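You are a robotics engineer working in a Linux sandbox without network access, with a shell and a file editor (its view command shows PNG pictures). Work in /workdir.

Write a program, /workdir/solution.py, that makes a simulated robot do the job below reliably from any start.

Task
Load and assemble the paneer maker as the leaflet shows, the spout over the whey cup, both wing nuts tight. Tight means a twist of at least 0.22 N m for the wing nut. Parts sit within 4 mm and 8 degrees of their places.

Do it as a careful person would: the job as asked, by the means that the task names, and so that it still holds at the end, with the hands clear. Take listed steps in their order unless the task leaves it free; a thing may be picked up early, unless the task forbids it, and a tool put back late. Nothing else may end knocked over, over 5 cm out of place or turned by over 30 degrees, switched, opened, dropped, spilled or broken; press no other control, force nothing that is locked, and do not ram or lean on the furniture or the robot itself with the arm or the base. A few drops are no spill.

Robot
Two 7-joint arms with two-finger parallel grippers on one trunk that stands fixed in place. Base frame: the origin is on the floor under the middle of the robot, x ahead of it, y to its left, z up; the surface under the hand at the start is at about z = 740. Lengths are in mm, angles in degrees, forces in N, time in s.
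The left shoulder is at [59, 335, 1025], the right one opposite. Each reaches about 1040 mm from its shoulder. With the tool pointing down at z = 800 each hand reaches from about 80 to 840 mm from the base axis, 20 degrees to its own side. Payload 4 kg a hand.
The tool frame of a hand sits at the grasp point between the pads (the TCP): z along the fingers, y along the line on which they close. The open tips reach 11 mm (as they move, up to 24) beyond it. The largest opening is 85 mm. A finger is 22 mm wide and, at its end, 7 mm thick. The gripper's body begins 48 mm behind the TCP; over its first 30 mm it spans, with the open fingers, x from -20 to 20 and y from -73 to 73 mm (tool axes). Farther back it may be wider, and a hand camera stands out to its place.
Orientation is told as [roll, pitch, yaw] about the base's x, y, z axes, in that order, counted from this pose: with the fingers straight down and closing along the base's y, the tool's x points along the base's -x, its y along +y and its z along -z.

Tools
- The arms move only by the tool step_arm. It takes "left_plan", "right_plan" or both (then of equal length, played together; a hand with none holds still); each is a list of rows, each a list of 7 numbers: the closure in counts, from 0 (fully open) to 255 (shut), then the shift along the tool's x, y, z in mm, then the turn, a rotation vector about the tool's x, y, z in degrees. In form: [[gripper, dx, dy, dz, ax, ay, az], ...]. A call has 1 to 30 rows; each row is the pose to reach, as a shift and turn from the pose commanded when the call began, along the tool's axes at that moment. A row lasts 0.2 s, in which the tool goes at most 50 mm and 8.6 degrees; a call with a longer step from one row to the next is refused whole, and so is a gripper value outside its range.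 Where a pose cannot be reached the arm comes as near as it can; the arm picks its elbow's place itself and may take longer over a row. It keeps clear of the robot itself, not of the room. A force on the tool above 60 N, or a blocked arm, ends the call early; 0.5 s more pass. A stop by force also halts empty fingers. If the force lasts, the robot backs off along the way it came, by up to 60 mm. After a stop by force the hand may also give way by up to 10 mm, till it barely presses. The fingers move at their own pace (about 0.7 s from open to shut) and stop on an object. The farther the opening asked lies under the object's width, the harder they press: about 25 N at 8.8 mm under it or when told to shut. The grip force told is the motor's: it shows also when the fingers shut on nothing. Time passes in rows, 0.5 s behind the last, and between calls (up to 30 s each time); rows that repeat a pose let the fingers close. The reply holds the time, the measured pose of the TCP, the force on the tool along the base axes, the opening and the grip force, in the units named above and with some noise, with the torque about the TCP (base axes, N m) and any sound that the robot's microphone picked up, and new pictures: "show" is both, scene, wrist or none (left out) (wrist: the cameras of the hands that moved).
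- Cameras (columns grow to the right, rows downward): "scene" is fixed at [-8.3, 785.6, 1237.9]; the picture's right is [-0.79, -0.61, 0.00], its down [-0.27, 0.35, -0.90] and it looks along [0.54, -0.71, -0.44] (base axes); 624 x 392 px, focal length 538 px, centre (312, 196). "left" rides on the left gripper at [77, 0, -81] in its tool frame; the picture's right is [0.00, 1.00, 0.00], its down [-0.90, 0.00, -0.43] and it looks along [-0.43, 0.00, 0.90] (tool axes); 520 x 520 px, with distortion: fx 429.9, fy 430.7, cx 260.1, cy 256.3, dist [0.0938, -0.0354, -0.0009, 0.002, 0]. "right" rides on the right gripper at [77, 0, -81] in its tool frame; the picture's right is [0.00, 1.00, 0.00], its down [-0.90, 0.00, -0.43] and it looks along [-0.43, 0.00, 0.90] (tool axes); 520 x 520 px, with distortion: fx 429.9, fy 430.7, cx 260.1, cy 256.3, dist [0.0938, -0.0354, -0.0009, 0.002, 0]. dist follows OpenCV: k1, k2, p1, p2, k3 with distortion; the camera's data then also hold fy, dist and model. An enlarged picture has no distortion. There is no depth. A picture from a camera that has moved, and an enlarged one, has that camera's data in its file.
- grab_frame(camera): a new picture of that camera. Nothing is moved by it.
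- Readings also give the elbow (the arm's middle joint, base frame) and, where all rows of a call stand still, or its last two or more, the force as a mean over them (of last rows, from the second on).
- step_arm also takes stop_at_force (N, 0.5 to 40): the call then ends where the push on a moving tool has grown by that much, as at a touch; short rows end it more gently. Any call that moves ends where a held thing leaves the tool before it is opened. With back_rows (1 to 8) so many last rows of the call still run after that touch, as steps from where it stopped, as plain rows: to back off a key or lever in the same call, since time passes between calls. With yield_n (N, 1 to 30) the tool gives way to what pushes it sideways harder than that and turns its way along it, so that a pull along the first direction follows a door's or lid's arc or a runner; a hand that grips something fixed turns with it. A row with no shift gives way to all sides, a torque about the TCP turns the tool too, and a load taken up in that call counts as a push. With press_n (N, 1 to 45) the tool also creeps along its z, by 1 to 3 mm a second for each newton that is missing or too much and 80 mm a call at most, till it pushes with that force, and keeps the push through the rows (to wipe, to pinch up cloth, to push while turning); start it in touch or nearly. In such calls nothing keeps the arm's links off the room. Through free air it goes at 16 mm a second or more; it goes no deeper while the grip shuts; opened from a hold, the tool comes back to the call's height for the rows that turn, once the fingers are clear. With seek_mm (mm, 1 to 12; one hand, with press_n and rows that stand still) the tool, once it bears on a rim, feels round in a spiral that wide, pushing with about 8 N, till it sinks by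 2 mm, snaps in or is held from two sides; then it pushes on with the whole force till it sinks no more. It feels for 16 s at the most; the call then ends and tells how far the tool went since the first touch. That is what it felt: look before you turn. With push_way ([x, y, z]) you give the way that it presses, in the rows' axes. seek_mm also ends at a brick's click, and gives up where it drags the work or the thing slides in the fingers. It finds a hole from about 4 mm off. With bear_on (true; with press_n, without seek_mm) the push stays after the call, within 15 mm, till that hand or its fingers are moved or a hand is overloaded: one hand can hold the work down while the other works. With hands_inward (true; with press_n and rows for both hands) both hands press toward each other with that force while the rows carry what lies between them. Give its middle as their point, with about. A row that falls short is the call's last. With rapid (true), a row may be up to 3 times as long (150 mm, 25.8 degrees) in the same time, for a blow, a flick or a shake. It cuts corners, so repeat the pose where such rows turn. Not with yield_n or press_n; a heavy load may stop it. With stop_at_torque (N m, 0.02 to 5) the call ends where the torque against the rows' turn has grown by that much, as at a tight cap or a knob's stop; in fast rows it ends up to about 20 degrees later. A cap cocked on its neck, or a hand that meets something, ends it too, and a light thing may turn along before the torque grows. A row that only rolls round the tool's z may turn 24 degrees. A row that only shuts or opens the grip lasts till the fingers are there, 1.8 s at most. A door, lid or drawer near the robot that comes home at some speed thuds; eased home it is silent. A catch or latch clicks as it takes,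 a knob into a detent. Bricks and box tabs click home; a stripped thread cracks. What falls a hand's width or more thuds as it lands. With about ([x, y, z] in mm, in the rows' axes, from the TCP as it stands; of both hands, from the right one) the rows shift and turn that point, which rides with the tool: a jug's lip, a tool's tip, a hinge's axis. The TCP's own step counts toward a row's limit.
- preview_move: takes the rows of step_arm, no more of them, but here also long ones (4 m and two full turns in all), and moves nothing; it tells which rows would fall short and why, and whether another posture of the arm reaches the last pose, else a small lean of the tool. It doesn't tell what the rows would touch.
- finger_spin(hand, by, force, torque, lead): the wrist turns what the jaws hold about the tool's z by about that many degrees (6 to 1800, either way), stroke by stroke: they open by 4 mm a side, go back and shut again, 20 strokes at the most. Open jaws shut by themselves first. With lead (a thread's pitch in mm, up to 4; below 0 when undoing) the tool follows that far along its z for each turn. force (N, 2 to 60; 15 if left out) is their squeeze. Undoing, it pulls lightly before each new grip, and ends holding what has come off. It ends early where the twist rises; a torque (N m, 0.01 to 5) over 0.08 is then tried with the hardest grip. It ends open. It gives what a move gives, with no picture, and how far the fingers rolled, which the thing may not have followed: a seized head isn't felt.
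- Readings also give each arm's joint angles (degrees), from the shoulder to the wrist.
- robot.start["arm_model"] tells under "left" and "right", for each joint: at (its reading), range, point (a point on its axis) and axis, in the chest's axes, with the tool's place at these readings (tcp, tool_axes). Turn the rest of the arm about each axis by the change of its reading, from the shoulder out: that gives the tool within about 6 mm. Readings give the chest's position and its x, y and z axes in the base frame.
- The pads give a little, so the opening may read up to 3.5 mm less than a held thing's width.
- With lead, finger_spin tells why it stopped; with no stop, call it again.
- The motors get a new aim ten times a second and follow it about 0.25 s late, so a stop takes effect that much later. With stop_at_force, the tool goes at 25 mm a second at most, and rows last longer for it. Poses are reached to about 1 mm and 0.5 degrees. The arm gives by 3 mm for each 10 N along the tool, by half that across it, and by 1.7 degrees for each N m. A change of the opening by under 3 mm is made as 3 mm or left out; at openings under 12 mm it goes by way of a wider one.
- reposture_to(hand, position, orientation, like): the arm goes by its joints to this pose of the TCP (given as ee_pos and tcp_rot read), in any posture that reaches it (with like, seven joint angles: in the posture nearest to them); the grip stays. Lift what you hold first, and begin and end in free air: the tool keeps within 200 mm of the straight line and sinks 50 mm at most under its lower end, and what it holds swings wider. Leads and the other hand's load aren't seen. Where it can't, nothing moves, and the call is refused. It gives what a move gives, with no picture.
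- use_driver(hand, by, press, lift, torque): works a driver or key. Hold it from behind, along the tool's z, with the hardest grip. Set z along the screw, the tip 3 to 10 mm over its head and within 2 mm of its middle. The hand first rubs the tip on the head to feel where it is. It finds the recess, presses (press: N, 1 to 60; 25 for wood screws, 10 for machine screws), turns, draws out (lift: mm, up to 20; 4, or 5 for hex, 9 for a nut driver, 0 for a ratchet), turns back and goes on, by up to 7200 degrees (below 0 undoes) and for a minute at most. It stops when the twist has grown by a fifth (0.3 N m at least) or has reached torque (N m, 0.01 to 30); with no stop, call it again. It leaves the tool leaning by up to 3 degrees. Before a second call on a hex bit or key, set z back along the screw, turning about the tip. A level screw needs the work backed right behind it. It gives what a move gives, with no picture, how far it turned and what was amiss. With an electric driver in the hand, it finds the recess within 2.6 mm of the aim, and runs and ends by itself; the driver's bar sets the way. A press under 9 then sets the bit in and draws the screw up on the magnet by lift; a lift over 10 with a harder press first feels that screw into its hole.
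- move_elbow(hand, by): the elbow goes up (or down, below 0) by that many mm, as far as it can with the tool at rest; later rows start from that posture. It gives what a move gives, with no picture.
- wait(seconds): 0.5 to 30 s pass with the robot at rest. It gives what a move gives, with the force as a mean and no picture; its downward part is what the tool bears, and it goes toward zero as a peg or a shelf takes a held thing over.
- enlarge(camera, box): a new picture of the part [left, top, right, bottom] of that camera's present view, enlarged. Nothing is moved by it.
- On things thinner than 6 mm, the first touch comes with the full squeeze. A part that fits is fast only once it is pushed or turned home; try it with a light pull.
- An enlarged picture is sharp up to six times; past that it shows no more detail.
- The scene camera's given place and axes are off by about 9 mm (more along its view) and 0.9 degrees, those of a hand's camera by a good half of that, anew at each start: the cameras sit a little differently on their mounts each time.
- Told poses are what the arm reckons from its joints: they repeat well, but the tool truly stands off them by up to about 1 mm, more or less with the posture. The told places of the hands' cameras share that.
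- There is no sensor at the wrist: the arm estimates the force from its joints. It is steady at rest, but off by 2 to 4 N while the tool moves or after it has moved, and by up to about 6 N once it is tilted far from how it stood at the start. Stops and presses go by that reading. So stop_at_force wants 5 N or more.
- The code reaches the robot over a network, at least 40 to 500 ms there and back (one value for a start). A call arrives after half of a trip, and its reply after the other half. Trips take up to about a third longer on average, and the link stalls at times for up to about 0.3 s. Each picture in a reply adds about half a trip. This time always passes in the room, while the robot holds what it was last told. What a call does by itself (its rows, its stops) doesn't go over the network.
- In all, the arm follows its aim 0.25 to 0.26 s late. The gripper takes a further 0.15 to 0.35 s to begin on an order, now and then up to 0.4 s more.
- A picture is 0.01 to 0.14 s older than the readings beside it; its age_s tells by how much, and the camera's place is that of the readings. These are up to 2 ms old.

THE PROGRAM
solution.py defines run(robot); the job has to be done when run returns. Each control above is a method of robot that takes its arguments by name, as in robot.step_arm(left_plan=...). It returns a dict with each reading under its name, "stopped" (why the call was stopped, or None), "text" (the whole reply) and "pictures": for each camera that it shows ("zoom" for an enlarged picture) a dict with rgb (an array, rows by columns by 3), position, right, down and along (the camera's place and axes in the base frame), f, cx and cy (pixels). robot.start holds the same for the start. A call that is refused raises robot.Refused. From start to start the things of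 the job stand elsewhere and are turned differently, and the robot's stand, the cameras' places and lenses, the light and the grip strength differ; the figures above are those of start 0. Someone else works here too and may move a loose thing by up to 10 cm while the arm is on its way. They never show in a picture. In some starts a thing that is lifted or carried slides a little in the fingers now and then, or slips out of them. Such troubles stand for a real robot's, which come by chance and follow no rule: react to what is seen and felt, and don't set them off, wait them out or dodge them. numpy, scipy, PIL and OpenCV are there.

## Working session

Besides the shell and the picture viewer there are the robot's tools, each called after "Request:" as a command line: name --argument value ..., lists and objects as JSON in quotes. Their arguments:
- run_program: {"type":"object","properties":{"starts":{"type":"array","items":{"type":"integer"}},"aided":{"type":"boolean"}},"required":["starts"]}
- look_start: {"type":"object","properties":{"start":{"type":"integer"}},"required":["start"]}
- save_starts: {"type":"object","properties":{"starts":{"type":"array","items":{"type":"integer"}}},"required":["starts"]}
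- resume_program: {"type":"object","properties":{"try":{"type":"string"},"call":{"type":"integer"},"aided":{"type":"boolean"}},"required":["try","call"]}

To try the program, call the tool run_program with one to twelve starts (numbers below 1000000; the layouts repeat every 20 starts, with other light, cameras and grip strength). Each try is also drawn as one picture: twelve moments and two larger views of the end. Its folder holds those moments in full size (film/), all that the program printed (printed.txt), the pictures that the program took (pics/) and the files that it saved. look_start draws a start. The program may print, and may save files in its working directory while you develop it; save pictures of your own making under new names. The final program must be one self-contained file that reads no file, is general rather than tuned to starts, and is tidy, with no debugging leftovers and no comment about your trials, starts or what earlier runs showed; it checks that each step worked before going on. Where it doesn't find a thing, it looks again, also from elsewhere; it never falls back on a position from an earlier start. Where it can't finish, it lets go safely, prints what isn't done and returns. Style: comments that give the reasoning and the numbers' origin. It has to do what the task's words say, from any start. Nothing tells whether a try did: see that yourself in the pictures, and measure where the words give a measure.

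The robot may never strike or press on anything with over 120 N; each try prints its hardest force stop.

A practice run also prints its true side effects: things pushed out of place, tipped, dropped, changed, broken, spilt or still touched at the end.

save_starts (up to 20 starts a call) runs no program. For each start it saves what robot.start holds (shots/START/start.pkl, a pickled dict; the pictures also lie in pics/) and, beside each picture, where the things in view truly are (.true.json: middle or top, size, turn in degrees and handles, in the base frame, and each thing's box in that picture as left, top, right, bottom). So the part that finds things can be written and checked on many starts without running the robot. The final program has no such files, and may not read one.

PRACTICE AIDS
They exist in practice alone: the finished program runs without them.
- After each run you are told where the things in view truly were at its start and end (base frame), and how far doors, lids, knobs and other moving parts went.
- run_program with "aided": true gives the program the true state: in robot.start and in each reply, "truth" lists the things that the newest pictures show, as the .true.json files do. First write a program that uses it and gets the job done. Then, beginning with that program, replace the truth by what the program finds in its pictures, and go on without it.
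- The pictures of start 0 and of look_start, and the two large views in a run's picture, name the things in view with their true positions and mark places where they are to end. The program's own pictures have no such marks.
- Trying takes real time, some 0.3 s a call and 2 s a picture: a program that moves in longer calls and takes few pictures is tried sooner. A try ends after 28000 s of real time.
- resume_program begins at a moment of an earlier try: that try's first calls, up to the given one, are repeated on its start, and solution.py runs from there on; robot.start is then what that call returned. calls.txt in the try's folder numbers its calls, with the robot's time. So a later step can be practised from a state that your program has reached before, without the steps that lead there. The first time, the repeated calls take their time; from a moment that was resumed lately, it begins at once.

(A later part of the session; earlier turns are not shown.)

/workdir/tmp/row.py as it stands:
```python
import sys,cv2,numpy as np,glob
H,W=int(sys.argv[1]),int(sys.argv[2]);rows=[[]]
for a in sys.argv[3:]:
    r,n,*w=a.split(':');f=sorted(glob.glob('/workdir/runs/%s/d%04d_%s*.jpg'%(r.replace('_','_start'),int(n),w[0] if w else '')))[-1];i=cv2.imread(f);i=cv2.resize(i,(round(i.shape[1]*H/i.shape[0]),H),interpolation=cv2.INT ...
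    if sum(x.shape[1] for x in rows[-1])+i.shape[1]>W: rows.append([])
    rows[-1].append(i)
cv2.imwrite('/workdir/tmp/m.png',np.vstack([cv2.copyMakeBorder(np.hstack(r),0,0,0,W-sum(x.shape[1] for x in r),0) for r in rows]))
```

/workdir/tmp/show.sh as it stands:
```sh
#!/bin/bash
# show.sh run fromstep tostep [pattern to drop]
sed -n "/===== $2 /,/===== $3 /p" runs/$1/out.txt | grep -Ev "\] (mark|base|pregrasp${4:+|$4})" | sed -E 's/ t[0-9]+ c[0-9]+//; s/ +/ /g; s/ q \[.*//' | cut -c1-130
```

```bash
cd /workdir && tmp/show.sh 028_start32 15 17 "survey|grip" | sed -n '/^.333/,$p' | head -32 | sed -E 's/stopped in//; s/([0-9]\.[0-9])[0-9]/\1/g' | cut -c1-100; python3 tmp/row.py 250 1250 028_32:339:goal 028_21:376:goal 028_36:424:goal $(ls runs/028_start32/*goal.jpg | tail -3 | head -1 | sed -E 's/.*d0*([0-9]+)_.*/028_32:\1:goal/') $(for s in 21 28 37 27; do ls runs/028_start$s/*examine.jpg | tail -1 | sed -E "s/.*d0*([0-9]+)_.*/028_$s:\1:examine/"; done) 2>&1 | tail -1; ls runs/028_start32/*goal.jpg | sed -E 's/.*d0*([0-9]+)_.*/\1/' | tr '\n' ' '
```

```text
[333] examine wing nut s=0.5 [ 555.2 -266.9 756.2] tilt 89 moved [ 0.6 0.8 -1.9] gap -1.5
[333] plan right cost 13.3 direct H [ 6.7 -0. 20.6] lean 75 tilts 14 75 sweep 6.0
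[344] hold wing nut s=0.4 d [ 0.4 -0.1 0.0] r [ 0.0 -0.0 0.0]
[344] goal s= 0.2 d(tool) [ 0.1 -0.1 -0.7]
Trying again: the wing nut is not in the fingers.
[351] examine wing nut s=0.6 [ 588.2 -403.3 759.5] tilt 0 moved [0.2 0.0 1.4] gap -0.3
[351] plan right cost 0.7 direct H [-2.2 -0. 28.4] lean 10 tilts 10 10 sweep 6.0
[361] hold wing nut s=0.5 d [-0.0 -0.1 0. ] r [ 0.0 -0.3 0.0]
[361] goal s= 0.6 d(tool) [-0.2 -0.0 0.4]
[363] lower (0, 0) left 10.4 of 9.0 miss [ 0.1 -0.1 10.7 ] F [-0.3 -1.5 0. ]  row 8 (
[364] lower (-1, 0) left 10.4 of 9.0 miss [ 0.0 -0.0 10.7 ] F [0.2 0.1 0.4]  row 8 (
[365] lower (1, 0) left 10.3 of 9.0 miss [-0.4 0.6 10.5 ] F [ 0. -0.3 0. ]  row 8 (
[366] lower (0, 1) left 10.0 of 9.0 miss [ 0.9 -1.2 10.3 ] F [0.3 0. 0.6]  row 8 (
[367] lower (0, -1) left 10.2 of 9.0 miss [-0.5 1.0 10.5 ] F [-0.1 -0.3 0.9]  row 8 (
[368] lower (-1, -1) left 10.1 of 9.0 miss [-0.9 0.7 10.4 ] F [ 0.2 -0.1 -0.3]  row 9 (
[369] lower (-1, 1) left 10.4 of 9.0 miss [ 0.6 -0.9 10.6 ] F [ 1.8 2.6 -0.8]  row 8 (
[370] lower (1, 1) left 10.3 of 9.0 miss [ 0.6 -0.7 10.6 ] F [-0.1 0.1 -0.4]  row 9 (
[371] lower (1, -1) left 10.5 of 9.0 miss [-0.4 0.6 10.7 ] F [ 0.6 0.7 -0.1]  row 8 (
[372] lower (2, 0) left 11.3 of 9.0 miss [ 1.7 -0.7 11.5 ] F [-1.8 -3.8 1.1]  row 6 (
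[373] lower (-2, 0) left 10.3 of 9.0 miss [-1.1 0.7 10.5 ] F [ 1. -0.6 -0.5]  row 9 (
[382] hold wing nut s=0.5 d [ 0. -0.0 0.0] r [ 0.0 -0.0 -0. ]
[382] goal s= 0.5 d(tool) [-0.3 0.0 -0.6]
[384] lower (0, 0) left 11.4 of 9.0 miss [ 0.1 0.1 11.6] F [-1. 0.9 -1.2]  row 8 (
[385] lower (-1, 0) left 11.4 of 9.0 miss [-0.6 0.8 11.6] F [-0.3 0.7 -0.8]  row 8 (
[386] lower (1, 0) left 11.1 of 9.0 miss [ 0.7 -0.5 11.3] F [0.5 0.6 0. ]  row 8 (
[387] lower (0, 1) left 11.2 of 9.0 miss [ 0.3 -0.4 11.4] F [-0.2 0.9 0.2]  row 8 (
[388] lower (0, -1) left 11.4 of 9.0 miss [-0.6 0.9 11.6] F [0.3 0. 0.1]  row 8 (
[389] lower (-1, -1) left 11.3 of 9.0 miss [-0.8 0.7 11.5] F [-0.4 0.7 0.3]  row 8 (
[390] lower (-1, 1) left 12.8 of 9.0 miss [ 0.0 -0.9 13.0] F [1.1 1.5 0.2]  row 6 (
[391] lower (1, 1) left 11.2 of 9.0 miss [ 1.0 -0.8 11.4] F [-0.1 0.3 0.6]  row 10 
[392] lower (1, -1) left 10.9 of 9.0 miss [-0.6 0.9 11.1] F [-0.3 -1.3 0. ]  row 9 (
[393] lower (2, 0) left 11.4 of 9.0 miss [ 0.6 -0.3 11.6] F [-0.9 -0.8 -1.3]  row 8 (
IndexError: list index out of range
87 112 140 177 209 236 263 288 344 361 382 405 443 464 487 526 549 572 610 631 652 692 713 734 774 
```

```bash
cd /workdir; wc -l src/*.py; cat build.sh; cat src/00_head.py src/07_parts.py
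```

```text
   97 src/00_head.py
  239 src/05_shapes.py
   91 src/07_parts.py
  176 src/10_view.py
  137 src/15_search.py
  174 src/20_arm.py
  126 src/30_calib.py
  134 src/40_bench.py
  133 src/50_plan.py
  263 src/60_worker.py
   82 src/65_nuts.py
  315 src/70_job.py
 1967 total
#!/bin/bash
# build.sh [dev files...]
cd /workdir; cat src/*.py "$@" > solution.py; python3 -m py_compile solution.py
"""Load and assemble the paneer maker."""
import collections
import copy
import functools
import itertools

import cv2
import numpy as np
from scipy.optimize import least_squares
from scipy.spatial.transform import Rotation

# ---------------------------------------------------------------- poses
# Poses are 4 x 4 matrices; lengths are in mm and angles in degrees.

EX, EY, EZ = np.eye(3)


class Setback(Exception):
    """A step did not work out; the caller looks again and has another go."""


class Lost(Setback):
    """A part has gone from where it was last known to be."""

    def __init__(self, why, part):
        super().__init__(why)
        self.part = part


def trace(what, values):
    pass


def unit(v):
    v = np.asarray(v, float)
    return v / np.maximum(np.linalg.norm(v, axis=-1, keepdims=True), 1e-9)


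def length(v):
    return float(np.linalg.norm(v))


def angle_between(a, b):
    return float(np.degrees(np.arccos(np.clip(unit(a) @ unit(b), -1, 1))))


def shift(*xyz):
    pose = np.eye(4)
    pose[:3, 3] = np.ravel(xyz)
    return pose


def turn(vector):
    """The pose that turns by a rotation vector."""
    pose = np.eye(4)
    pose[:3, :3] = cv2.Rodrigues(np.radians(np.asarray(vector, float)))[0]
    return pose


def turn_vector(pose):
    return Rotation.from_matrix(pose[..., :3, :3]).as_rotvec(degrees=True)


def inverse(pose):
    return np.linalg.inv(pose)


def carry(pose, points):
    """Points of a pose's own frame, told in the outer frame."""
    return np.asarray(points, float) @ pose[:3, :3].T + pose[:3, 3]


def swing(a, b):
    """The shortest rotation vector that takes direction a to direction b."""
    return unit(np.cross(a, b)) * angle_between(a, b)


def turned_about(point, vector):
    return shift(point) @ turn(vector) @ shift(-np.asarray(point, float))


def heading(v):
    return float(np.degrees(np.arctan2(v[1], v[0])))


def level(degrees):
    """The level unit vectors with these headings."""
    a = np.radians(degrees)
    return np.stack([np.cos(a), np.sin(a), np.zeros_like(a)], -1)


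def tilt_of(pose):
    return angle_between(pose[:3, 2], EZ)


FINGERS_DOWN = np.diag([-1.0, 1.0, -1.0, 1.0])



# ---------------------------------------------------------------- the paneer maker
# Sizes as measured on the parts. Each has its origin in the middle of its underside, z up.

TABLE, BOARD_THICKNESS = 740.0, 10.0
SLAB_TOP, PEDESTAL_TOP, SHOULDER_TOP, POST_TOP = 20.0, 50.0, 138.0, 212.0
PEDESTAL_AT, RING_AT = np.array([0.0, 25.0]), np.array([0.0, -58.0])
POSTS_AT = np.array([[80.0, 25.0], [-80.0, 25.0]])
PINS_AT = 49.8 * level([45, 135, 225, 315])[:, :2]      # round the dish
DISH_FLOOR, THREAD = 3.5, 27.0      # the floor's thickness, and the length of a post's thread
WING = np.array([(7.3, 3), (14, 3.8), (19.8, 11.5), (19.3, 17.6), (17.2, 19.7), (12.6, 19.4), (7.3, 11)])


def leaning(*rings):
    """Orientations of a round part: for each (tilt, count), so many directions of that tilt."""
    return [turn(tilt * way) for tilt, count in rings for way in level(np.arange(count) * 360 / count)]


def headed(headings, firsts=(np.eye(4),)):
    return [turn(a * EZ) @ first for first in firsts for a in headings]


ALL_ROUND = np.array(headed(np.arange(0, 360, 7.5)))
EITHER_WAY = np.array(headed((0, 180)))
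ONE_WAY = np.array(headed((0,)))


class Kind(Shape):
    """A kind of thing. rests: the orientations in which it is laid out, flat or propped on a board's edge.
    spills: those that it can have after a fall. twins: the turns after which it looks the same."""

    def __init__(self, name, count, colour, solids, rests, spills=(), twins=ALL_ROUND, either_end_up=False):
        super().__init__(*solids, outline_only=colour == "red")
        self.name, self.count, self.colour, self.rests, self.spills = name, count, colour, rests, list(spills)
        self.twins, self.either_end_up = twins, either_end_up


BASE = Kind("base", 1, "wood",
            [box((-105, 105), (-95, 95), (0, SLAB_TOP)),
             Tube(53.8, SLAB_TOP, PEDESTAL_TOP, bevel=0.6, at=PEDESTAL_AT),
             Tube(25.5, SLAB_TOP, SLAB_TOP + 6, bore=22.6, at=RING_AT),
             *[Tube(2.6, PEDESTAL_TOP, PEDESTAL_TOP + 8.5, at=PEDESTAL_AT + at) for at in PINS_AT],
             *[Tube(7, SLAB_TOP, SHOULDER_TOP, at=at) for at in POSTS_AT],
             *[Tube(4, SHOULDER_TOP, POST_TOP, bevel=1, at=at) for at in POSTS_AT]],
            headed(range(0, 360, 5)))
CURD_BOARD = Kind("curd board", 1, "green", [box((-140, 140), (-125, 125), (0, BOARD_THICKNESS))],
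                  headed(range(-24, 25, 3)))
SPRING_BOARD = Kind("spring board", 1, "wood",
                    [*CURD_BOARD.solids, *[Tube(3.3, BOARD_THICKNESS, 22, at=(-100, y)) for y in (30, 85)]],
                    CURD_BOARD.rests)
CUP = Kind("whey cup", 1, "steel", [Tube(20.5, 0.5, 24.5, bore=18.9), Tube(20, 0, 2)],
           leaning((0, 1), (18, 8)), leaning((40, 12), (90, 24), (180, 1)))
DISH = Kind("drip dish", 1, "steel",
            [Tube(46, 0, 15.5, bore=43.4), Tube(43.4, 0, DISH_FLOOR), box((-8, 8), (-68, -45), (0, DISH_FLOOR)),
             box((-9.8, -8), (-68, -45), (0, 11)), box((8, 9.8), (-68, -45), (0, 11))],
            headed(range(0, 360, 12), leaning((0, 1), (12, 4))), headed(range(0, 360, 12), leaning((24, 6))), ONE_WAY)
DISC = Kind("drain disc", 2, "blue", [Tube(26.8, 0, 8)],
            leaning((0, 1), (18, 8)), leaning((40, 12), (65, 16)), either_end_up=True)
CAKE = Kind("cake of curd", 2, "white", [Tube(25.7, 0, 15.5)],
            DISC.rests, leaning((40, 12), (65, 16), (90, 13)), either_end_up=True)
HOOP = Kind("cheese hoop", 1, "white", [Tube(31, 0, 62, bore=27.9, bore_bevel=0.9)],
            leaning((0, 1), (10, 6), (20, 12)), leaning((75, 24), (90, 25)), either_end_up=True)
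FOLLOWER = Kind("follower", 1, "yellow", [Tube(26.8, 0, 8, bevel=0.6), Tube(13, 8, 26), Tube(24.8, 26, 36, bevel=0.6)],
                HOOP.rests, leaning((40, 12), (90, 24), (180, 1)))
BAR = Kind("press bar", 1, "wood",
           [box((-100, 100), (-16, 16), (0, 14)), *[Tube(4.95, 0, 14, at=(x, 0)) for x, _ in POSTS_AT]],
           headed(range(0, 180, 4)), headed(range(0, 360, 4), [turn(8 * EY), turn(20 * EY), turn(90 * EX)]),
           EITHER_WAY, either_end_up=True)
SEAT = Kind("spring seat", 2, "black", [Tube(13, 0, 8, bore=4.6, bore_bevel=0.8)],
            leaning((0, 1), (25, 8), (42, 12), (60, 16)), leaning((90, 9)), either_end_up=True)
SPRING = Kind("press spring", 2, "red", [Tube(8.3, 0, 30, bevel=1.3)],
              leaning((0, 1), (25, 6), (65, 12), (90, 15)), either_end_up=True)
WASHER = Kind("thick washer", 2, "brass", [Tube(11.5, 0, 5, bore=4.6, bore_bevel=0.5)],
              SEAT.rests, SEAT.spills, either_end_up=True)
NUT = Kind("wing nut", 2, "steel",
           [Tube(7.7, 0, 11.5, bore=4.2, bore_bevel=0.8),
            *[Prism(WING, -1.8, 1.8, side @ turn(90 * EX)) for side in EITHER_WAY]],
           headed(range(0, 180, 12)) + headed(range(0, 360, 12), [turn(90 * EX)]),
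           headed(range(0, 180, 15), leaning((25, 6)))
           + headed(range(0, 360, 15), [tilt @ turn(90 * EX) for tilt in leaning((25, 6))] + [turn(45 * EX)]),
           EITHER_WAY)
LAID_OUT = {CURD_BOARD: [DISH, HOOP, FOLLOWER, DISC, CAKE], SPRING_BOARD: [BAR, CUP, SPRING, SEAT, WASHER, NUT]}
PARTS = LAID_OUT[CURD_BOARD] + LAID_OUT[SPRING_BOARD]

RING = Shape(Tube(25.5, 0, 6, bore=22.6))
PINS = Shape(*[Tube(2.6, 0, 8.5, at=at) for at in PINS_AT])
SPOUT = Shape(*DISH.solids[2:])
POST_TIP = Shape(Tube(4, -THREAD, 0, bevel=1))
LEAFLET = Shape(box((-222, 222), (0, 312), (-3, 0)))
TABLE_TOP = Thing(Shape(box((0, 1500), (-1500, 1500), (-50, 0))), shift(0, 0, TABLE))
```

```bash
cd /workdir; cat src/50_plan.py
```

```text
# ---------------------------------------------------------------- how to take hold

class Grip:
    """How a kind of part is held. width: across the jaws. top: the height of the gripped faces' upper end.
    bites: how far the tips reach down these faces, the best first. spots: where on the part, with a cost."""

    def __init__(self, width, top, bites, spots=((0, np.eye(4)),), most_lean=60, soft=False):
        self.width, self.top, self.bites, self.spots, self.most_lean = width, top, bites, spots, most_lean
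        # The jaws press fully when asked for 9 mm less than the width. Curd gives 0.8 N for each millimetre
        # and is spoilt from 7 N, so 5 mm hold it with ten times its weight and do it no harm.
        self.soft, self.ask = soft, max(0, width - (5 if soft else 11))

    def holds(self, arm):
        return arm.squeeze > 0.8 if self.soft else max(1.5, self.width - 6) < arm.opening < self.width + 3

    def styles(self):
        """(cost, tool pose in the part's frame), cheapest first. The hand may lean about the line on which
        the jaws close; a thin part is then taken near the pads' lower corner."""
        styles = []
        for (cost, spot), (rank, bite), lean, aside in itertools.product(
                self.spots, enumerate(self.bites), LEANS[np.abs(LEANS) <= self.most_lean], (0, 7, -7)):
            pose = (spot @ shift(0, 0, self.top - bite / 2) @ turn(lean * EY) @ FINGERS_DOWN
                    @ shift(aside, 0, bite / 2 - tip_reach(self.width)))
            styles.append((cost + 0.8 * rank + abs(aside) / 12 + min((lean / 25) ** 2, abs(lean) / 21), pose))
        return sorted(styles, key=lambda style: style[0])


LEANS = np.array([0, 10, -10, 20, -20, 30, -30, 45, -45, 60, -60, 75, -75, 90, -90, 105, -105])
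GRIPS = {
    CUP: Grip(41, 24.5, (14, 10)),
    # The dish is wider than the jaws open, so they pinch its wall, away from the spout.
    DISH: Grip(3.6, 15.5, (10, 7.5), [(0, turn(a * EZ) @ shift(0, 43.8, 0) @ flip)
                                      for a in range(-150, 151, 15) for flip in EITHER_WAY], most_lean=20),
    DISC: Grip(53.6, 8, (6.5, 5, 3.5)),
    CAKE: Grip(51.6, 15.5, (13.5, 11, 8), soft=True),
    HOOP: Grip(62, 62, (20, 12)),
    FOLLOWER: Grip(50, 36, (12, 8)),
    BAR: Grip(32, 14, (12, 9.5, 7), [(abs(x) / 25, shift(x, 0, 0)) for x in (0, 20, -20, 40, -40)], most_lean=30),
    SEAT: Grip(26, 8, (6.5, 5, 3.5)),
    SPRING: Grip(18, 30, (16, 12), most_lean=105),
    WASHER: Grip(23, 5, (3.8, 2.8)),
    # A nut is taken by the ends of its wings. Lying on its side, it tips by 16 degrees onto one of them.
    NUT: Grip(39.6, 19.7, (13.5, 11), [(abs(a) / 20, turn((90 + a) * EZ)) for a in (0, 8, -8, 16, -16)], most_lean=105)}
# Where there is no room at its wings, a lying nut is first taken by the ends of its hub and laid elsewhere,
# with its wings toward the robot.
BY_THE_HUB = Grip(16.5, 7.7, (12, 9, 5), [(0, shift(0, 0, 8.5) @ turn(90 * EX))], most_lean=30)
NUT_LYING = shift(0, -10, 7.7) @ turn(-90 * EX)

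BACK_OFF = 42.0       # the hand waits and looks so far short of a grasp
LOOK_HEIGHT = 22.0    # from so far above its entry, a held part no longer hides the post under it
RELEASE = 1.5         # each finger opens so far to let go


def crowding(worker, pose, part, grip, sweep):
    """A cost for how near the hand comes to other things while it holds a part; infinite where it touches."""
    bench, width = worker.bench, grip.width
    slack = 2.0 * (part is worker.held)      # the plan's margins are there to be used once the part is in hand
    tips = Thing(fingers(width, sweep), pose)
    under = tips.gap(bench.firm)
    if under + slack < 0.4:
        return np.inf
    beside = tips.gap([other for other in bench.loose if other is not part])
    above = min(thing.gap(bench.things(part)) for thing in (Thing(hand_body(width + 2 * sweep), pose), worker.forearm(pose)))
    if beside < 1 or above + slack < 4:
        return np.inf
    return 2 * (ramp(under, 0.4, -1.6) + ramp(beside, 10, 1) + ramp(above, 14, 2))


def easiest(worker, poses, passes, more_cost, limit):
    """(cost, pose) for the cheapest of these tool poses, if under the limit. The hand has to reach the
    poses that it passes on its way to each, too."""
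    strain = np.max([worker.strain(some) for some in (poses, *passes)], 0)
    best = np.inf, None
    for index in np.argsort(strain):
        if strain[index] + 0.1 >= min(best[0], limit):
            break
        cost = strain[index] + more_cost(poses[index])
        if cost < min(best[0], limit):
            best = cost, poses[index]
    return best


def plan_release(worker, part, grip, style, place, limit=np.inf):
    """(cost, tool pose) for setting a part down at a place when it is held in this style."""
    goal = worker.bench.goal(place)
    poses = goal @ place.spins @ style

    def more_cost(pose):      # the flatter the camera looks, the less it tells about where the place is
        slant = angle_between((pose @ MOUNT - goal)[:3, 3], EZ)
        return 3 * ramp(slant, 45, 90) * place.on_base + crowding(worker, pose, part, grip, RELEASE)

    return easiest(worker, poses, [shift(0, 0, place.entry + LOOK_HEIGHT) @ poses], more_cost, limit)


def right_way_up(part):
    """The part, told with its z upward if both of its ends are alike."""
    if part.shape.either_end_up and part.pose[2, 2] < 0:
        part.pose = part.pose @ turned_about(part.shape.middle, 180 * EX)
    return part


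Plan = collections.namedtuple("Plan", "cost worker place grip style grasp sweep release")


def plan_transfer(worker, part, grip, place):
    """The cheapest way for a hand to take a part to a place in one grip; None if there is none."""
    kind = part.shape
    # Heights from different pictures disagree by a millimetre, so plan with the part right on its support.
    sink = np.clip(part.gap(worker.bench.firm), -3, 3)
    twins = shift(0, 0, -sink) @ part.pose @ kind.twins
    if kind.either_end_up and tilt_of(part.pose) > 60:
        twins = np.vstack([twins, twins @ turned_about(kind.middle, 180 * EX)])
    pinch = (tip_reach(grip.width) - 3) * EZ
    best, limit = None, np.inf
    for cost, style in grip.styles:
        # Where the usual way fails, the jaws open less wide, or come a little askew and right the part.
        for penalty, sweep, skews in ((0, 6.0, [0]), (1.5, 3.0, [0]), (3, 4.0, [6, -6])):
            poses = np.vstack([twins @ style @ turned_about(pinch, skew * EX) for skew in skews])
            poses = poses[poses[:, 2, 2] < -0.5]
            if cost + penalty >= limit or not len(poses):
                break
            taking, grasp = easiest(worker, poses, [poses @ shift(0, 0, -BACK_OFF), shift(0, 0, BACK_OFF) @ poses],
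                                    lambda pose: penalty + crowding(worker, pose, part, grip, sweep), limit - cost)
            if grasp is not None:
                putting, release = plan_release(worker, part, grip, style, place, limit - cost - taking)
                if release is not None:
                    best = Plan(cost + taking + putting, worker, place, grip, style, shift(0, 0, sink) @ grasp, sweep, release)
                    limit = best.cost - 0.3      # only a clearly better way is worth more search
                break
    return best
```

```bash
cd /workdir; cat src/60_worker.py
```

```text
# ---------------------------------------------------------------- an arm at work

TOUCH = 7.0               # N; the force reading wanders by up to 4 N while the arm moves
TRAVEL_HEIGHT = 890.0     # the TCP crosses the table no lower, so that a held hoop clears a standing one


@functools.cache
def sight_lines(distance):
    """Directions to look in, and for each the tool poses that look at the origin that way."""
    directions = [-pose[:3, 2] for pose in leaning((0, 1), (20, 8), (36, 12), (52, 12))]
    return np.array(directions), np.array([[aimed_at(np.zeros(3), direction, distance, roll)
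                                            for roll in range(0, 360, 30)] for direction in directions])


def level_axes(tool):
    """The level directions along the pads, toward the camera, and across them."""
    return level(heading(tool[:3, 1]) + np.array([90, 0]))


def descent(seat, height, place):
    """The poses from a height down to a seat. Under its thread a post leaves a bore only 0.6 mm of play,
    which is about as much as the arm strays, so there the way winds slowly round."""
    poses = [shift(0, 0, height) @ seat] * 2
    while height > 0:
        narrow = place.on_post and abs(place.entry - THREAD - height) < 4
        height = max(0, height - (0.35 if narrow else 1.8))
        poses.append(shift(height * EZ + 0.6 * narrow * level(60.0 * len(poses))) @ seat)
    return poses


class Worker(Arm):
    """An arm that minds what stands on the table, and moves parts."""

    def __init__(self, robot, side, bench):
        super().__init__(robot, side)
        self.bench = bench
        self.held = None      # the part in the jaws, with its pose in the tool frame
        self.grip = None      # how it is held
        self.chance = np.random.default_rng(0)
        self.parking = shift(310, self.sign * 400, 1100) @ turn(180 * EZ) @ FINGERS_DOWN

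    # -------- getting about

    def load(self, pose):
        """What the hand holds at this pose, as a list."""
        return [Thing(self.held.shape, pose @ self.held.pose, self.held.score)] if self.held else []

    def look(self, things=(), margin=0.0):
        view = super().look(things, margin)
        view.screens += self.load(view.tool)
        return view

    def room(self, pose):
        opening, things = round(self.opening), self.bench.things()
        return min(thing.gap(things) for thing in (Thing(fingers(opening), pose), Thing(hand_body(opening), pose),
                                                   self.forearm(pose), *self.load(pose)))

    def easy_pose(self, near, height):
        """An upright pose in the middle of the joints' ranges, in the direction of a point."""
        out = heading(near - self.shoulder)
        return shift(*(self.shoulder + 420 * level(out))[:2], height) @ turn((out + 180) * EZ) @ FINGERS_DOWN

    def raised(self, pose, height):
        """The pose lifted to a height, then drawn to the middle of the joints' ranges as far as it needs."""
        pose = shift(0, 0, max(0, height - pose[2, 3])) @ pose
        poses = [pose] + between(pose, self.easy_pose(carry(pose, -WRIST_TO_TCP * EZ), pose[2, 3]), 10, 4)
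        return poses[np.argmax(self.leeway(poses) > -1)]

    def route(self, end):
        """Poses that lead up, across and down to the end, at the least height that is clear; else None."""
        start, step = self.aim, 30 if self.held else 40
        tight = min(self.room(start), self.room(end), 5) - 1.5      # going up or down, no worse than at the ends
        lowest = min(start[2, 3], end[2, 3])
        if length((end - start)[:2, 3]) > 60:
            lowest = max(lowest, TRAVEL_HEIGHT)
        for detour in ([], [self.easy_pose(end[:3, 3], 1100)]):
            for height in np.arange(lowest, max(lowest, 1140) + 1, 35):
                corners = [start, self.raised(start, height), *detour, self.raised(end, height), end]
                legs = [self.way(a, b, step) for a, b in itertools.pairwise(corners)]
                if None in legs:
                    continue
                across = [corners[1]] + sum(legs[1:-1], [])
                if (all(self.room(pose) > 12 for pose in across[::-4] + across)
                        and all(self.room(pose) > tight for pose in legs[0] + legs[-1])):
                    # The arm follows a row late, so each corner is given twice to keep it from being cut.
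                    return [pose for leg, a in zip(legs, corners) if not np.allclose(a, leg[-1]) for pose in leg + leg[-1:]]
        return None

    def untangle(self):
        """The arm picks its own posture and can work itself into a corner; high up, it takes the planned one."""
        self.move(self.raised(self.aim, CLEAR_HEIGHT + 50), 30)
        if self.room(self.pose) >= FAR:
            self.reposture(self.easy_pose(self.pose[:3, 3], CLEAR_HEIGHT + 50))

    def travel(self, end):
        for again in (False, True):
            if again or abs(self.joints[2]) > 75:
                self.untangle()
            poses = self.route(end)
            arrived = poses is not None and self.play(poses)
            self.check_hold()
            if arrived:
                return
            trace("stuck", dict(note=(poses is None, self.stopped, self.joints)))
        raise Setback("the arm cannot get there")

    def park(self):
        if length((self.pose - self.parking)[:3, 3]) > 20:
            self.travel(self.parking)

    def tour(self, thing, distance=230):
        """Stop at two places from which the camera sees a thing, at least 33 degrees apart."""
        directions, poses = (np.concatenate(pair) for pair in zip(sight_lines(distance), sight_lines(distance + 90)))
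        poses = shift(thing.middle) @ poses
        hidden = np.zeros(len(directions))
        points = thing.skin[::len(thing.shape.skin) // 60 + 1]
        for index, direction in enumerate(directions):
            hidden[index] = np.any([other.blocks(points, thing.middle - distance * direction)
                                    for other in self.bench.blockers(thing)], 0).mean()
        # A little chance makes a second look differ from the first.
        costs = 4 * hidden + 0.8 * (np.arange(len(hidden)) >= len(hidden) / 2) + 0.4 * self.chance.random(len(hidden))
        costs = (costs + 1 + directions[:, 2])[:, None] + self.strain(poses.reshape(-1, 4, 4)).reshape(len(poses), -1) / 2
        for _ in range(2):
            turning = np.linalg.norm(poses[..., :3, :3] - self.pose[:3, :3], axis=(2, 3)) / 2
            for index in zip(*np.unravel_index(np.argsort(costs + turning, None), costs.shape)):
                if costs[index] == np.inf:
                    raise Setback("there is no place to look from")
                if self.room(poses[index]) > 18:
                    break
            self.travel(poses[index])
            if not self.held:
                self.set_opening(FULL_OPENING)      # out of the picture
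            yield
            costs[directions @ directions[index[0]] > np.cos(np.radians(33))] = np.inf

    # -------- taking and putting

    def check_hold(self):
        """A part that has left the jaws is noted as lying somewhere under them."""
        if self.held and not self.grip.holds(self):
            part, = self.load(self.pose)
            self.held = None
            raise Lost(f"the {part.shape.name} is not in the fingers", part)

    def feel_to(self, poses):
        """Go slowly through the poses till something is in the way. Returns how much of the way is left."""
        self.play(poses, stop_at_force=TOUCH)
        self.check_hold()
        return length((poses[-1] - self.pose)[:3, 3]) if self.stopped else 0.0

    def pick(self, part, plan):
        bench, grip = self.bench, plan.grip
        self.set_opening(max(grip.width + 2 * plan.sweep, 13))     # under 12 mm the jaws go by way of a wider opening
        self.travel(plan.grasp @ shift(0, 0, -BACK_OFF))
        view = self.look([part], 10)
        seen = fit(part, [view], bench.blockers(part), 2.5, (2, 2, 0.1, 1, 1, 2))
        trace("pregrasp", locals())
        if seen.score < 0.35 * part.score:
            raise Setback(f"the {part.shape.name} is no longer where it was")
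        grasp = shift((seen.middle - part.middle) / 2) @ plan.grasp      # both looks count alike
        end = grasp
        if part.shape is NUT and tilt_of(part.pose) > 60:
            # One wing's end lies on the board, and a finger rides over it unless the tips brush the board too.
            end = shift(0, 0, -min(Thing(fingers(grip.width), plan.grasp).gap(bench.firm)
                                   - np.clip(part.gap(bench.firm), -3, 3) + 0.4, 2)) @ grasp
        close = end @ shift(0, 0, -6)
        left = self.feel_to(between(self.aim, close, 4) + between(close, end, 1.5))
        if left > 2.5:
            self.move(grasp @ shift(0, 0, -BACK_OFF), 10)
            raise Setback(f"the fingers met something {left:.0f} mm short of the {part.shape.name}")
        if left:
            self.move(shift(0, 0, 0.8) @ self.aim, 2)
        self.set_opening(grip.ask)
        trace("grip", locals())
        if not grip.holds(self):
            width = self.opening
            self.set_opening(max(width, grip.width) + 10)
            self.move(grasp @ shift(0, 0, -BACK_OFF), 10)
            raise Setback(f"the jaws closed to {width:.0f} mm, which is not the {part.shape.name}")
        bench.loose.remove(part)
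        self.grip = grip
        self.held = Thing(part.shape, inverse(self.pose) @ grasp @ inverse(plan.style), part.score)
        self.held.pose[1, 3] = inverse(plan.style)[1, 3]       # the jaws have centred it
        self.move(shift(0, 0, BACK_OFF) @ self.aim, 8)
        self.check_hold()

    def measure_hold(self, view):
        """See how the part sits in the jaws. It can slide along the pads and swing between them."""
        held, grip = self.held, self.grip
        squashed = np.diag([1, self.opening / grip.width if grip.soft else 1, 1, 1]) @ held.pose
        pinch = (tip_reach(self.opening) - 3) * EZ
        view = copy.copy(view)
        view.screens = view.screens[:1]      # the fingers alone

        def fitted(slide, swung, reach, spread):
            pose = shift(0, 0, -slide) @ view.tool @ turned_about(pinch, swung * EY) @ squashed
            return fit(Thing(held.shape, pose), [view], [], reach, spread, view.tool[:3, :3])

        # One picture tells little about the distance, so the depth in the jaws is kept unless the part has moved.
        seen = fitted(0, 0, 2, (0.6, 0.25, 0.08, 0.4, 1, 0.6))
        if seen.score < 0.7 * held.score or length(seen.middle - carry(view.tool @ squashed, held.shape.middle)) > 1:
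            other = best_of(fitted(slide, swung, 3.5, (3, 1, 3, 2, 8, 3)) for slide in (0, 3, 6, 10) for swung in (0, 15, -15))
            if other.score > 1.15 * seen.score + 0.03:
                seen = other
        trace("hold", locals())
        if seen.score > GLIMPSED:
            held.pose = inverse(view.tool) @ seen.pose @ inverse(squashed) @ held.pose

    def hover(self, place, release):
        """The poses over a place to look from; aside of it if the held part would hide the guides.
        A post is first looked at from as nearly above as can be, where its height does not matter."""
        above = shift(0, 0, place.entry + LOOK_HEIGHT) @ release
        tops = [guide.skin[guide.shape.skin[:, 2] > guide.shape.skin[:, 2].max() - 1] for guide in self.bench.guides(place)]
        poses = [shift(aside @ level_axes(release)) @ above
                 for aside in sorted(itertools.product(range(-80, 81, 10), repeat=2), key=length) if tops]

        def serves(pose):
            screens = *self.load(pose), Thing(fingers(round(self.opening)), pose)
            hidden = min(np.any([~in_frame(pose, top), *(screen.blocks(top, (pose @ MOUNT)[:3, 3]) for screen in screens)], 0).mean()
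                         for top in tops)
            return hidden < (0.1 if place.on_post else 0.6) and self.leeway(pose)[0] > -3 and self.room(pose) > 5

        def slant(pose):
            return min(angle_between((pose @ MOUNT)[:3, 3] - top.mean(0), EZ) for top in tops)

        return [next(filter(serves, some), above) for some in ([sorted(poses, key=slant)] if place.on_post else []) + [poses]]

    def lined_up(self, place, goal):
        """The tool pose, nearest to the present one, that has the held part at the goal."""
        now = self.pose @ self.held.pose
        if place.spins is ALL_ROUND:
            wanted = turn(swing(now[:3, 2], goal[:3, 2])) @ now
            wanted[:3, 3] = goal[:3, 3]
        else:
            wanted = max(goal @ place.spins, key=lambda pose: pose[:3, 0] @ now[:3, 0])
        return wanted @ inverse(self.held.pose)

    def lower(self, release, place):
        """Lower the held part to its seat. Returns False, back at the height to look from, if it will not go."""
        entry = place.entry
        above = shift(0, 0, entry + 4) @ release
        self.play(between(self.aim, shift(0, 0, 8) @ above, 10, 3) + [above] * 2)
        self.check_hold()
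        # A part that catches is tried a little aside, first along the pads, where its hold is least sure.
        for nudge in [(0, 0), (-1, 0), (1, 0), (0, 1), (0, -1), (-1, -1), (-1, 1), (1, 1), (1, -1), (2, 0), (-2, 0)]:
            seat = shift(0.8 * np.array(nudge) @ level_axes(release) + 0.3 * EZ) @ release
            left = self.feel_to(descent(seat, self.aim[2, 3] + 2.5 * any(nudge) - seat[2, 3], place))
            trace("lower", locals())
            if left <= 2.5 or self.grip.soft:      # curd is never pushed twice
                return True
        self.move(shift(0, 0, entry + LOOK_HEIGHT) @ release, 6)
        self.check_hold()
        return False

    def let_go(self, rise):
        """Open the jaws and draw the hand up. Returns the part as it was left."""
        part, = self.load(self.pose)
        self.held = None
        self.set_opening(max(self.grip.width, self.opening, 10) + 2 * RELEASE)
        self.move(shift(0, 0, rise) @ self.aim, 8)
        return part
```

```bash
cd /workdir; cat src/70_job.py
```

```text
# ---------------------------------------------------------------- the job

ATTEMPTS = 8
SPOT = Shape(Tube(100, 0, 1))      # a patch of the table to look at


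class Job:
    """The leaflet's steps, done by one arm at a time."""

    def __init__(self, robot):
        self.bench = Bench()
        self.workers = [Worker(robot, side, self.bench) for side in ("left", "right")]
        self.worker = self.workers[0]
        self.base_seen_by = None
        self.tight_nuts = 0

    def engage(self, worker):
        if worker is not self.worker:
            self.worker.park()
            self.worker = worker
        return worker

    def nearest_worker(self, point):
        return min(self.workers, key=lambda worker: length((point - worker.shoulder)[:2]) - 80 * (worker is self.worker))

    # -------- finding things

    def set_up(self):
        for worker in self.workers:
            worker.move(shift(0, 0, 1120 - worker.pose[2, 3]) @ worker.pose, 40)
            worker.reposture(worker.parking)
        points, views = [], []
        for worker in self.workers:
            points.append(calibrate(worker))
            views += self.overview(worker, 0)
        self.bench.leaflet = leaflet_from(np.vstack(points))
        self.bench.base, *self.bench.boards = (self.find_fixture(kind, views) for kind in (BASE, *LAID_OUT))
        for board in self.bench.boards:
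            self.survey(board.middle, LAID_OUT[board.shape], spilt=False)

    def overview(self, worker, aside):
        """Pictures straight down on an arm's half of the table, from above all that stands there."""
        poses = [aimed_at(np.array([x + aside, worker.sign * (y - aside), TABLE]), -EZ, 450, 180)
                 for x, y in ((640, 120), (420, 120), (640, 380), (420, 380))]
        views = [worker.look() for pose in poses if worker.reposture(pose)]
        worker.reposture(worker.parking)
        return views

    def find_fixture(self, kind, views):
        """The base or a board in the overview, or else in new ones from other places."""
        def under_eye(places, view):
            away = np.array([np.linalg.norm(places - other.eye, axis=1) for other in views])
            return away[views.index(view)] < away.min(0) + 12

        for aside in (50, -50, 90, None):
            found = sightings(kind, kind.rests, TABLE, views, [self.bench.leaflet], under_eye)
            trace("fixture", locals())
            if found and found[0].score > SEEN:
                return found[0]
            if aside:
                self.worker.park()
                views = [view for worker in self.workers for view in self.overview(worker, aside)]
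        raise Setback(f"the {kind.name} is nowhere to be seen")

    def survey(self, middle, kinds, spilt):
        """Look for parts round a point of the table; if they may have been spilt, in any pose."""
        bench, worker = self.bench, self.engage(self.nearest_worker(middle))
        views = []
        for _ in worker.tour(Thing(SPOT, shift(*middle[:2], TABLE + BOARD_THICKNESS)), 440):
            views += [worker.look()] + (worker.look_in_quarters() if min(kind.radius for kind in kinds) < 25 else [])
        for index, board in enumerate(bench.boards):
            if length((board.middle - middle)[:2]) < 100:
                seen = checked(board, views, bench.blockers(), 6)
                bench.boards[index] = seen if seen.score > SEEN else board
        others = [bench.leaflet, bench.base, *bench.fitted.values()]
        found = [part for kind in kinds for part in sightings(
            kind, kind.rests + kind.spills * spilt, TABLE + 6, views, others,
            lambda places, view: (np.abs(places - middle)[:, :2].max(1) < 210) & bench.on_table(places))]
        bench.take_stock(found)
        trace("survey", locals())

    def find(self, kind):
        """A loose part of this kind, first one that lies in the way on the base. If none is known,
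        the search widens from where one was last."""
        def known(least):
            return [part for part in bench.loose if part.shape is kind and part.score > least]

        bench = self.bench
        spots = [doubt.middle for doubt in bench.doubts if doubt.shape is kind][-1:]
        own, other = (board.middle for board in sorted(bench.boards, key=lambda board: kind not in LAID_OUT[board.shape]))
        spots += [own, bench.base.middle, other, own + 150 * unit(own - other), other + 150 * unit(other - own),
                  own + 150 * EX, other + 150 * EX]
        for spot in spots:
            if not known(SEEN) and all(length((spot - done)[:2]) > 70 for done in bench.searched):
                bench.searched.append(spot)
                self.survey(spot, [kind], spilt=True)
        if not known(GLIMPSED):
            bench.searched = []
            raise Setback(f"no {kind.name} is to be seen")
        return max(known(GLIMPSED), key=lambda part: part.score + (part.gap([bench.base, *bench.fitted.values()]) < 2))

    def examine(self, part):
        """Look closely at a loose part from two sides, and put it on record as seen."""
        bench, worker = self.bench, self.worker
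        views = [worker.look([part], 18) for _ in worker.tour(part)]
        seen = right_way_up(recognise(part, views, bench.blockers(part)))
        trace("examine", locals())
        bench.loose.remove(part)
        if seen.score < SEEN or seen.gap(bench.firm) < -9 or seen.gap(bench.things()) > 5:
            raise Lost(f"the {part.shape.name} is not where it seemed to be", part)
        bench.loose.append(seen)
        return seen

    def measure_base(self, views=(), close=()):
        """Measure the base with the arm at work. It stands loose, so it may have shifted, a little or far."""
        bench, worker = self.bench, self.worker
        seen = checked(bench.base, views, bench.blockers(bench.base), 6)
        for distance in (300, 440):
            if seen.score > SEEN:
                break
            views = [worker.look() for _ in worker.tour(bench.base, distance)]
            seen = checked(bench.base, views, bench.blockers(bench.base), 10)
            if seen.score <= SEEN:
                seen = best_of([seen, *sightings(BASE, BASE.rests, TABLE, views, [bench.leaflet], lambda places, view: True)])
        trace("base", locals())
        if seen.score <= SEEN:
            raise Setback("the base is nowhere to be seen")
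        bench.move_base(seen)
        bench.move_base(checked(seen, views, bench.blockers(seen), 2.5))
        for place in (AT_RING, AT_PINS):
            mark = bench.marks.setdefault(place, Thing(place.kind, bench.goal(place)))
            others = bench.blockers(bench.base)
            for pair in filter(None, (close, views)):
                if all(view.shows(mark.skin, others).mean() > 0.6 for view in pair):
                    seen = fit(mark, pair, others, 2, (1, 1, 1, 0.01, 0.01, 0.01))
                    bench.marks[place] = seen if seen.score > SEEN else mark
                    trace("mark", locals())
                    break
        self.base_seen_by = worker

    # -------- fitting a part

    def plan(self, part, place, workers):
        """The best plan that takes the part to its place, or else to a spot where it can be taken better."""
        def cheapest(thing, grip, target, some):
            plans = [plan_transfer(worker, thing, grip, target) for worker in some]
            return min(filter(None, plans), key=lambda plan: plan.cost + 1.5 * (plan.worker is not self.worker), default=None)

        usual = GRIPS[part.shape]
        direct = cheapest(part, usual, place, workers)
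        if direct:
            return direct
        goal = self.bench.goal(place)[:3, 3]
        near = (goal + part.middle + self.nearest_worker(goal).parking[:3, 3]) / 3
        for grip, lying in [(BY_THE_HUB, NUT_LYING)] * (part.shape is NUT) + [(usual, None)]:
            for spot in self.bench.free_spots(part, near, lying)[:40:4]:
                aside = cheapest(part, grip, spot, workers)
                if aside and cheapest(Thing(part.shape, aside.release @ inverse(aside.style)), usual, place, self.workers):
                    return aside
        raise Setback(f"there is no way to take the {part.shape.name}")

    def fetch(self, place):
        """Take up a part for this place. Returns where it is to go next, or None if it already sits right."""
        part = self.find(place.kind)
        worker, workers = self.nearest_worker(part.middle), self.workers
        while True:
            # The arms' frames differ by a millimetre or two, so each goes by its own pictures.
            if self.engage(worker) is not self.base_seen_by:
                self.measure_base()
            part = self.examine(part)
            if self.bench.sits(place, part):
                self.bench.loose.remove(part)
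                return self.bench.count_as_fitted(place, part)
            plan = self.plan(part, place, workers)
            trace("plan", locals())
            if plan.worker is worker:
                worker.pick(part, plan)
                self.bench.searched = []
                return plan.place
            worker, workers = plan.worker, [plan.worker]

    def sight_goal(self, place, release):
        """With the held part over its place, measure both from where the hand stands, so that the errors of
        arm and camera cancel. Returns the goal, or None if the base is no longer there."""
        bench, worker = self.bench, self.worker
        guides, views = bench.guides(place), []
        for pose in worker.hover(place, release):
            worker.travel(pose)
            views.append(worker.look(worker.load(worker.pose) + guides, 8))
        view = views[-1]
        worker.measure_hold(view)
        if not guides:
            return place.pose
        spread = (1, 1, 1 if place.on_post else 0.3, 0.01, 0.01, 0.01)
        seen = [fit(guide, views, bench.blockers(bench.base), 2.5, spread) for guide in guides]
        moved = np.average([new.middle - old.middle for new, old in zip(seen, guides)], 0,
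                           [(new.score + 1e-3) ** 2 * view.scale_at(new.middle) ** 4 for new in seen])
        trace("goal", locals())
        return shift(moved) @ bench.goal(place) if best_of(seen).score > GLIMPSED and length(moved) < 3 else None

    def put(self, place):
        """Set the held part down at a place. Returns it as it was left."""
        worker = self.worker
        for _ in range(3):
            release = plan_release(worker, worker.held, worker.grip, inverse(worker.held.pose), place)[1]
            if release is None:
                break
            goal = self.sight_goal(place, release)
            if goal is not None:
                release = worker.lined_up(place, goal)
                if crowding(worker, release, worker.held, worker.grip, 0.0) == np.inf:
                    continue
                if worker.lower(release, place):
                    part = worker.let_go(place.entry + LOOK_HEIGHT + 10)
                    self.bench.loose.append(part)
                    return part
            self.measure_base()
        raise Setback(f"the {place.kind.name} does not go into its place")

    def put_aside(self):
        """Lay the held part on a free spot: upright if the hand can, else as it hangs."""
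        bench, worker = self.bench, self.worker
        spots = bench.free_spots(worker.held, (worker.pose + worker.parking)[:3, 3] / 2)
        if not spots:
            raise Setback("there is no free spot on the boards")
        for spot in spots:
            if plan_release(worker, worker.held, worker.grip, inverse(worker.held.pose), spot)[1] is not None:
                return self.put(spot)
        part, = worker.load(worker.aim)
        lowest = min(thing.skin[:, 2].min() for thing in (part, Thing(fingers(round(worker.opening)), worker.aim),
                                                          Thing(hand_body(round(worker.opening)), worker.aim)))
        release = shift(spots[0].pose[:3, 3] - (*part.middle[:2], lowest - 1)) @ worker.aim
        worker.travel(shift(0, 0, LOOK_HEIGHT) @ release)
        worker.feel_to(between(worker.aim, release, 2))
        bench.loose.append(worker.let_go(BACK_OFF))

    def inspect(self, place, part):
        """See that a part sits at its place, and count it as fitted if so."""
        bench, worker = self.bench, self.worker
        for _ in range(3):
            wide, close = zip(*[(worker.look(), worker.look([part, *bench.guides(place)], 10)) for _ in worker.tour(part)])
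            self.measure_base(wide, close)
            seen = right_way_up(recognise(part, close, bench.blockers(part)))
            trace("inspect", locals())
            if bench.sits(place, seen):
                bench.loose.remove(part)
                bench.count_as_fitted(place, seen)
                return
        raise Setback(f"the {part.shape.name} does not sit right")

    def fit_part(self, place):
        for _ in range(ATTEMPTS):
            try:
                if self.worker.held:
                    self.put_aside()
                target = self.fetch(place)
                if target is None:
                    return None
                part = self.put(target)
                if target is place:
                    return self.inspect(place, part)
            except Setback as why:
                print(f"Trying again: {why}.")
                if isinstance(why, Lost):
                    self.bench.doubts.append(why.part)
        raise Setback(f"the {place.kind.name} could not be fitted")

    def tighten(self, place):
        bench = self.bench
        for _ in range(3):
            try:
                worker = self.engage(min(self.workers, key=lambda one: length(bench.fitted[place].middle - one.shoulder)))
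                self.measure_base()
                nut = bench.fitted[place]
                nut = recognise(nut, [worker.look([nut], 10) for _ in worker.tour(nut)], bench.blockers(nut))
                bench.fitted[place] = screw_down(worker, nut)
                self.tight_nuts += 1
                return
            except Setback as why:
                print(f"Trying again: {why}.")
        raise Setback("a wing nut could not be tightened")

    def do(self):
        self.set_up()
        for place in PLACES:
            trace("step", locals())
            self.fit_part(place)
        trace("step", dict(self=self, place=None))
        for place in PLACES[-2:]:
            self.tighten(place)

    def undone(self):
        return ([f"fitting a {place.kind.name}" for place in PLACES if place not in self.bench.fitted]
                + ["tightening a wing nut"] * (NUT.count - self.tight_nuts))

    def clear_hands(self):
        """Lay down what is still held, and draw the hand back."""
        try:
            if self.worker.held:
                self.put_aside()
            self.worker.park()
        except Setback as why:
            print(f"The hand is not drawn back, as {why}.")


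def run(robot):
    job = Job(robot)
    try:
        job.do()
        print("The paneer maker is loaded and assembled, and both wing nuts are tight.")
    except Setback as why:
        print(f"Stopped, as {why}. Not done: {', '.join(job.undone())}.")
    job.clear_hands()
```

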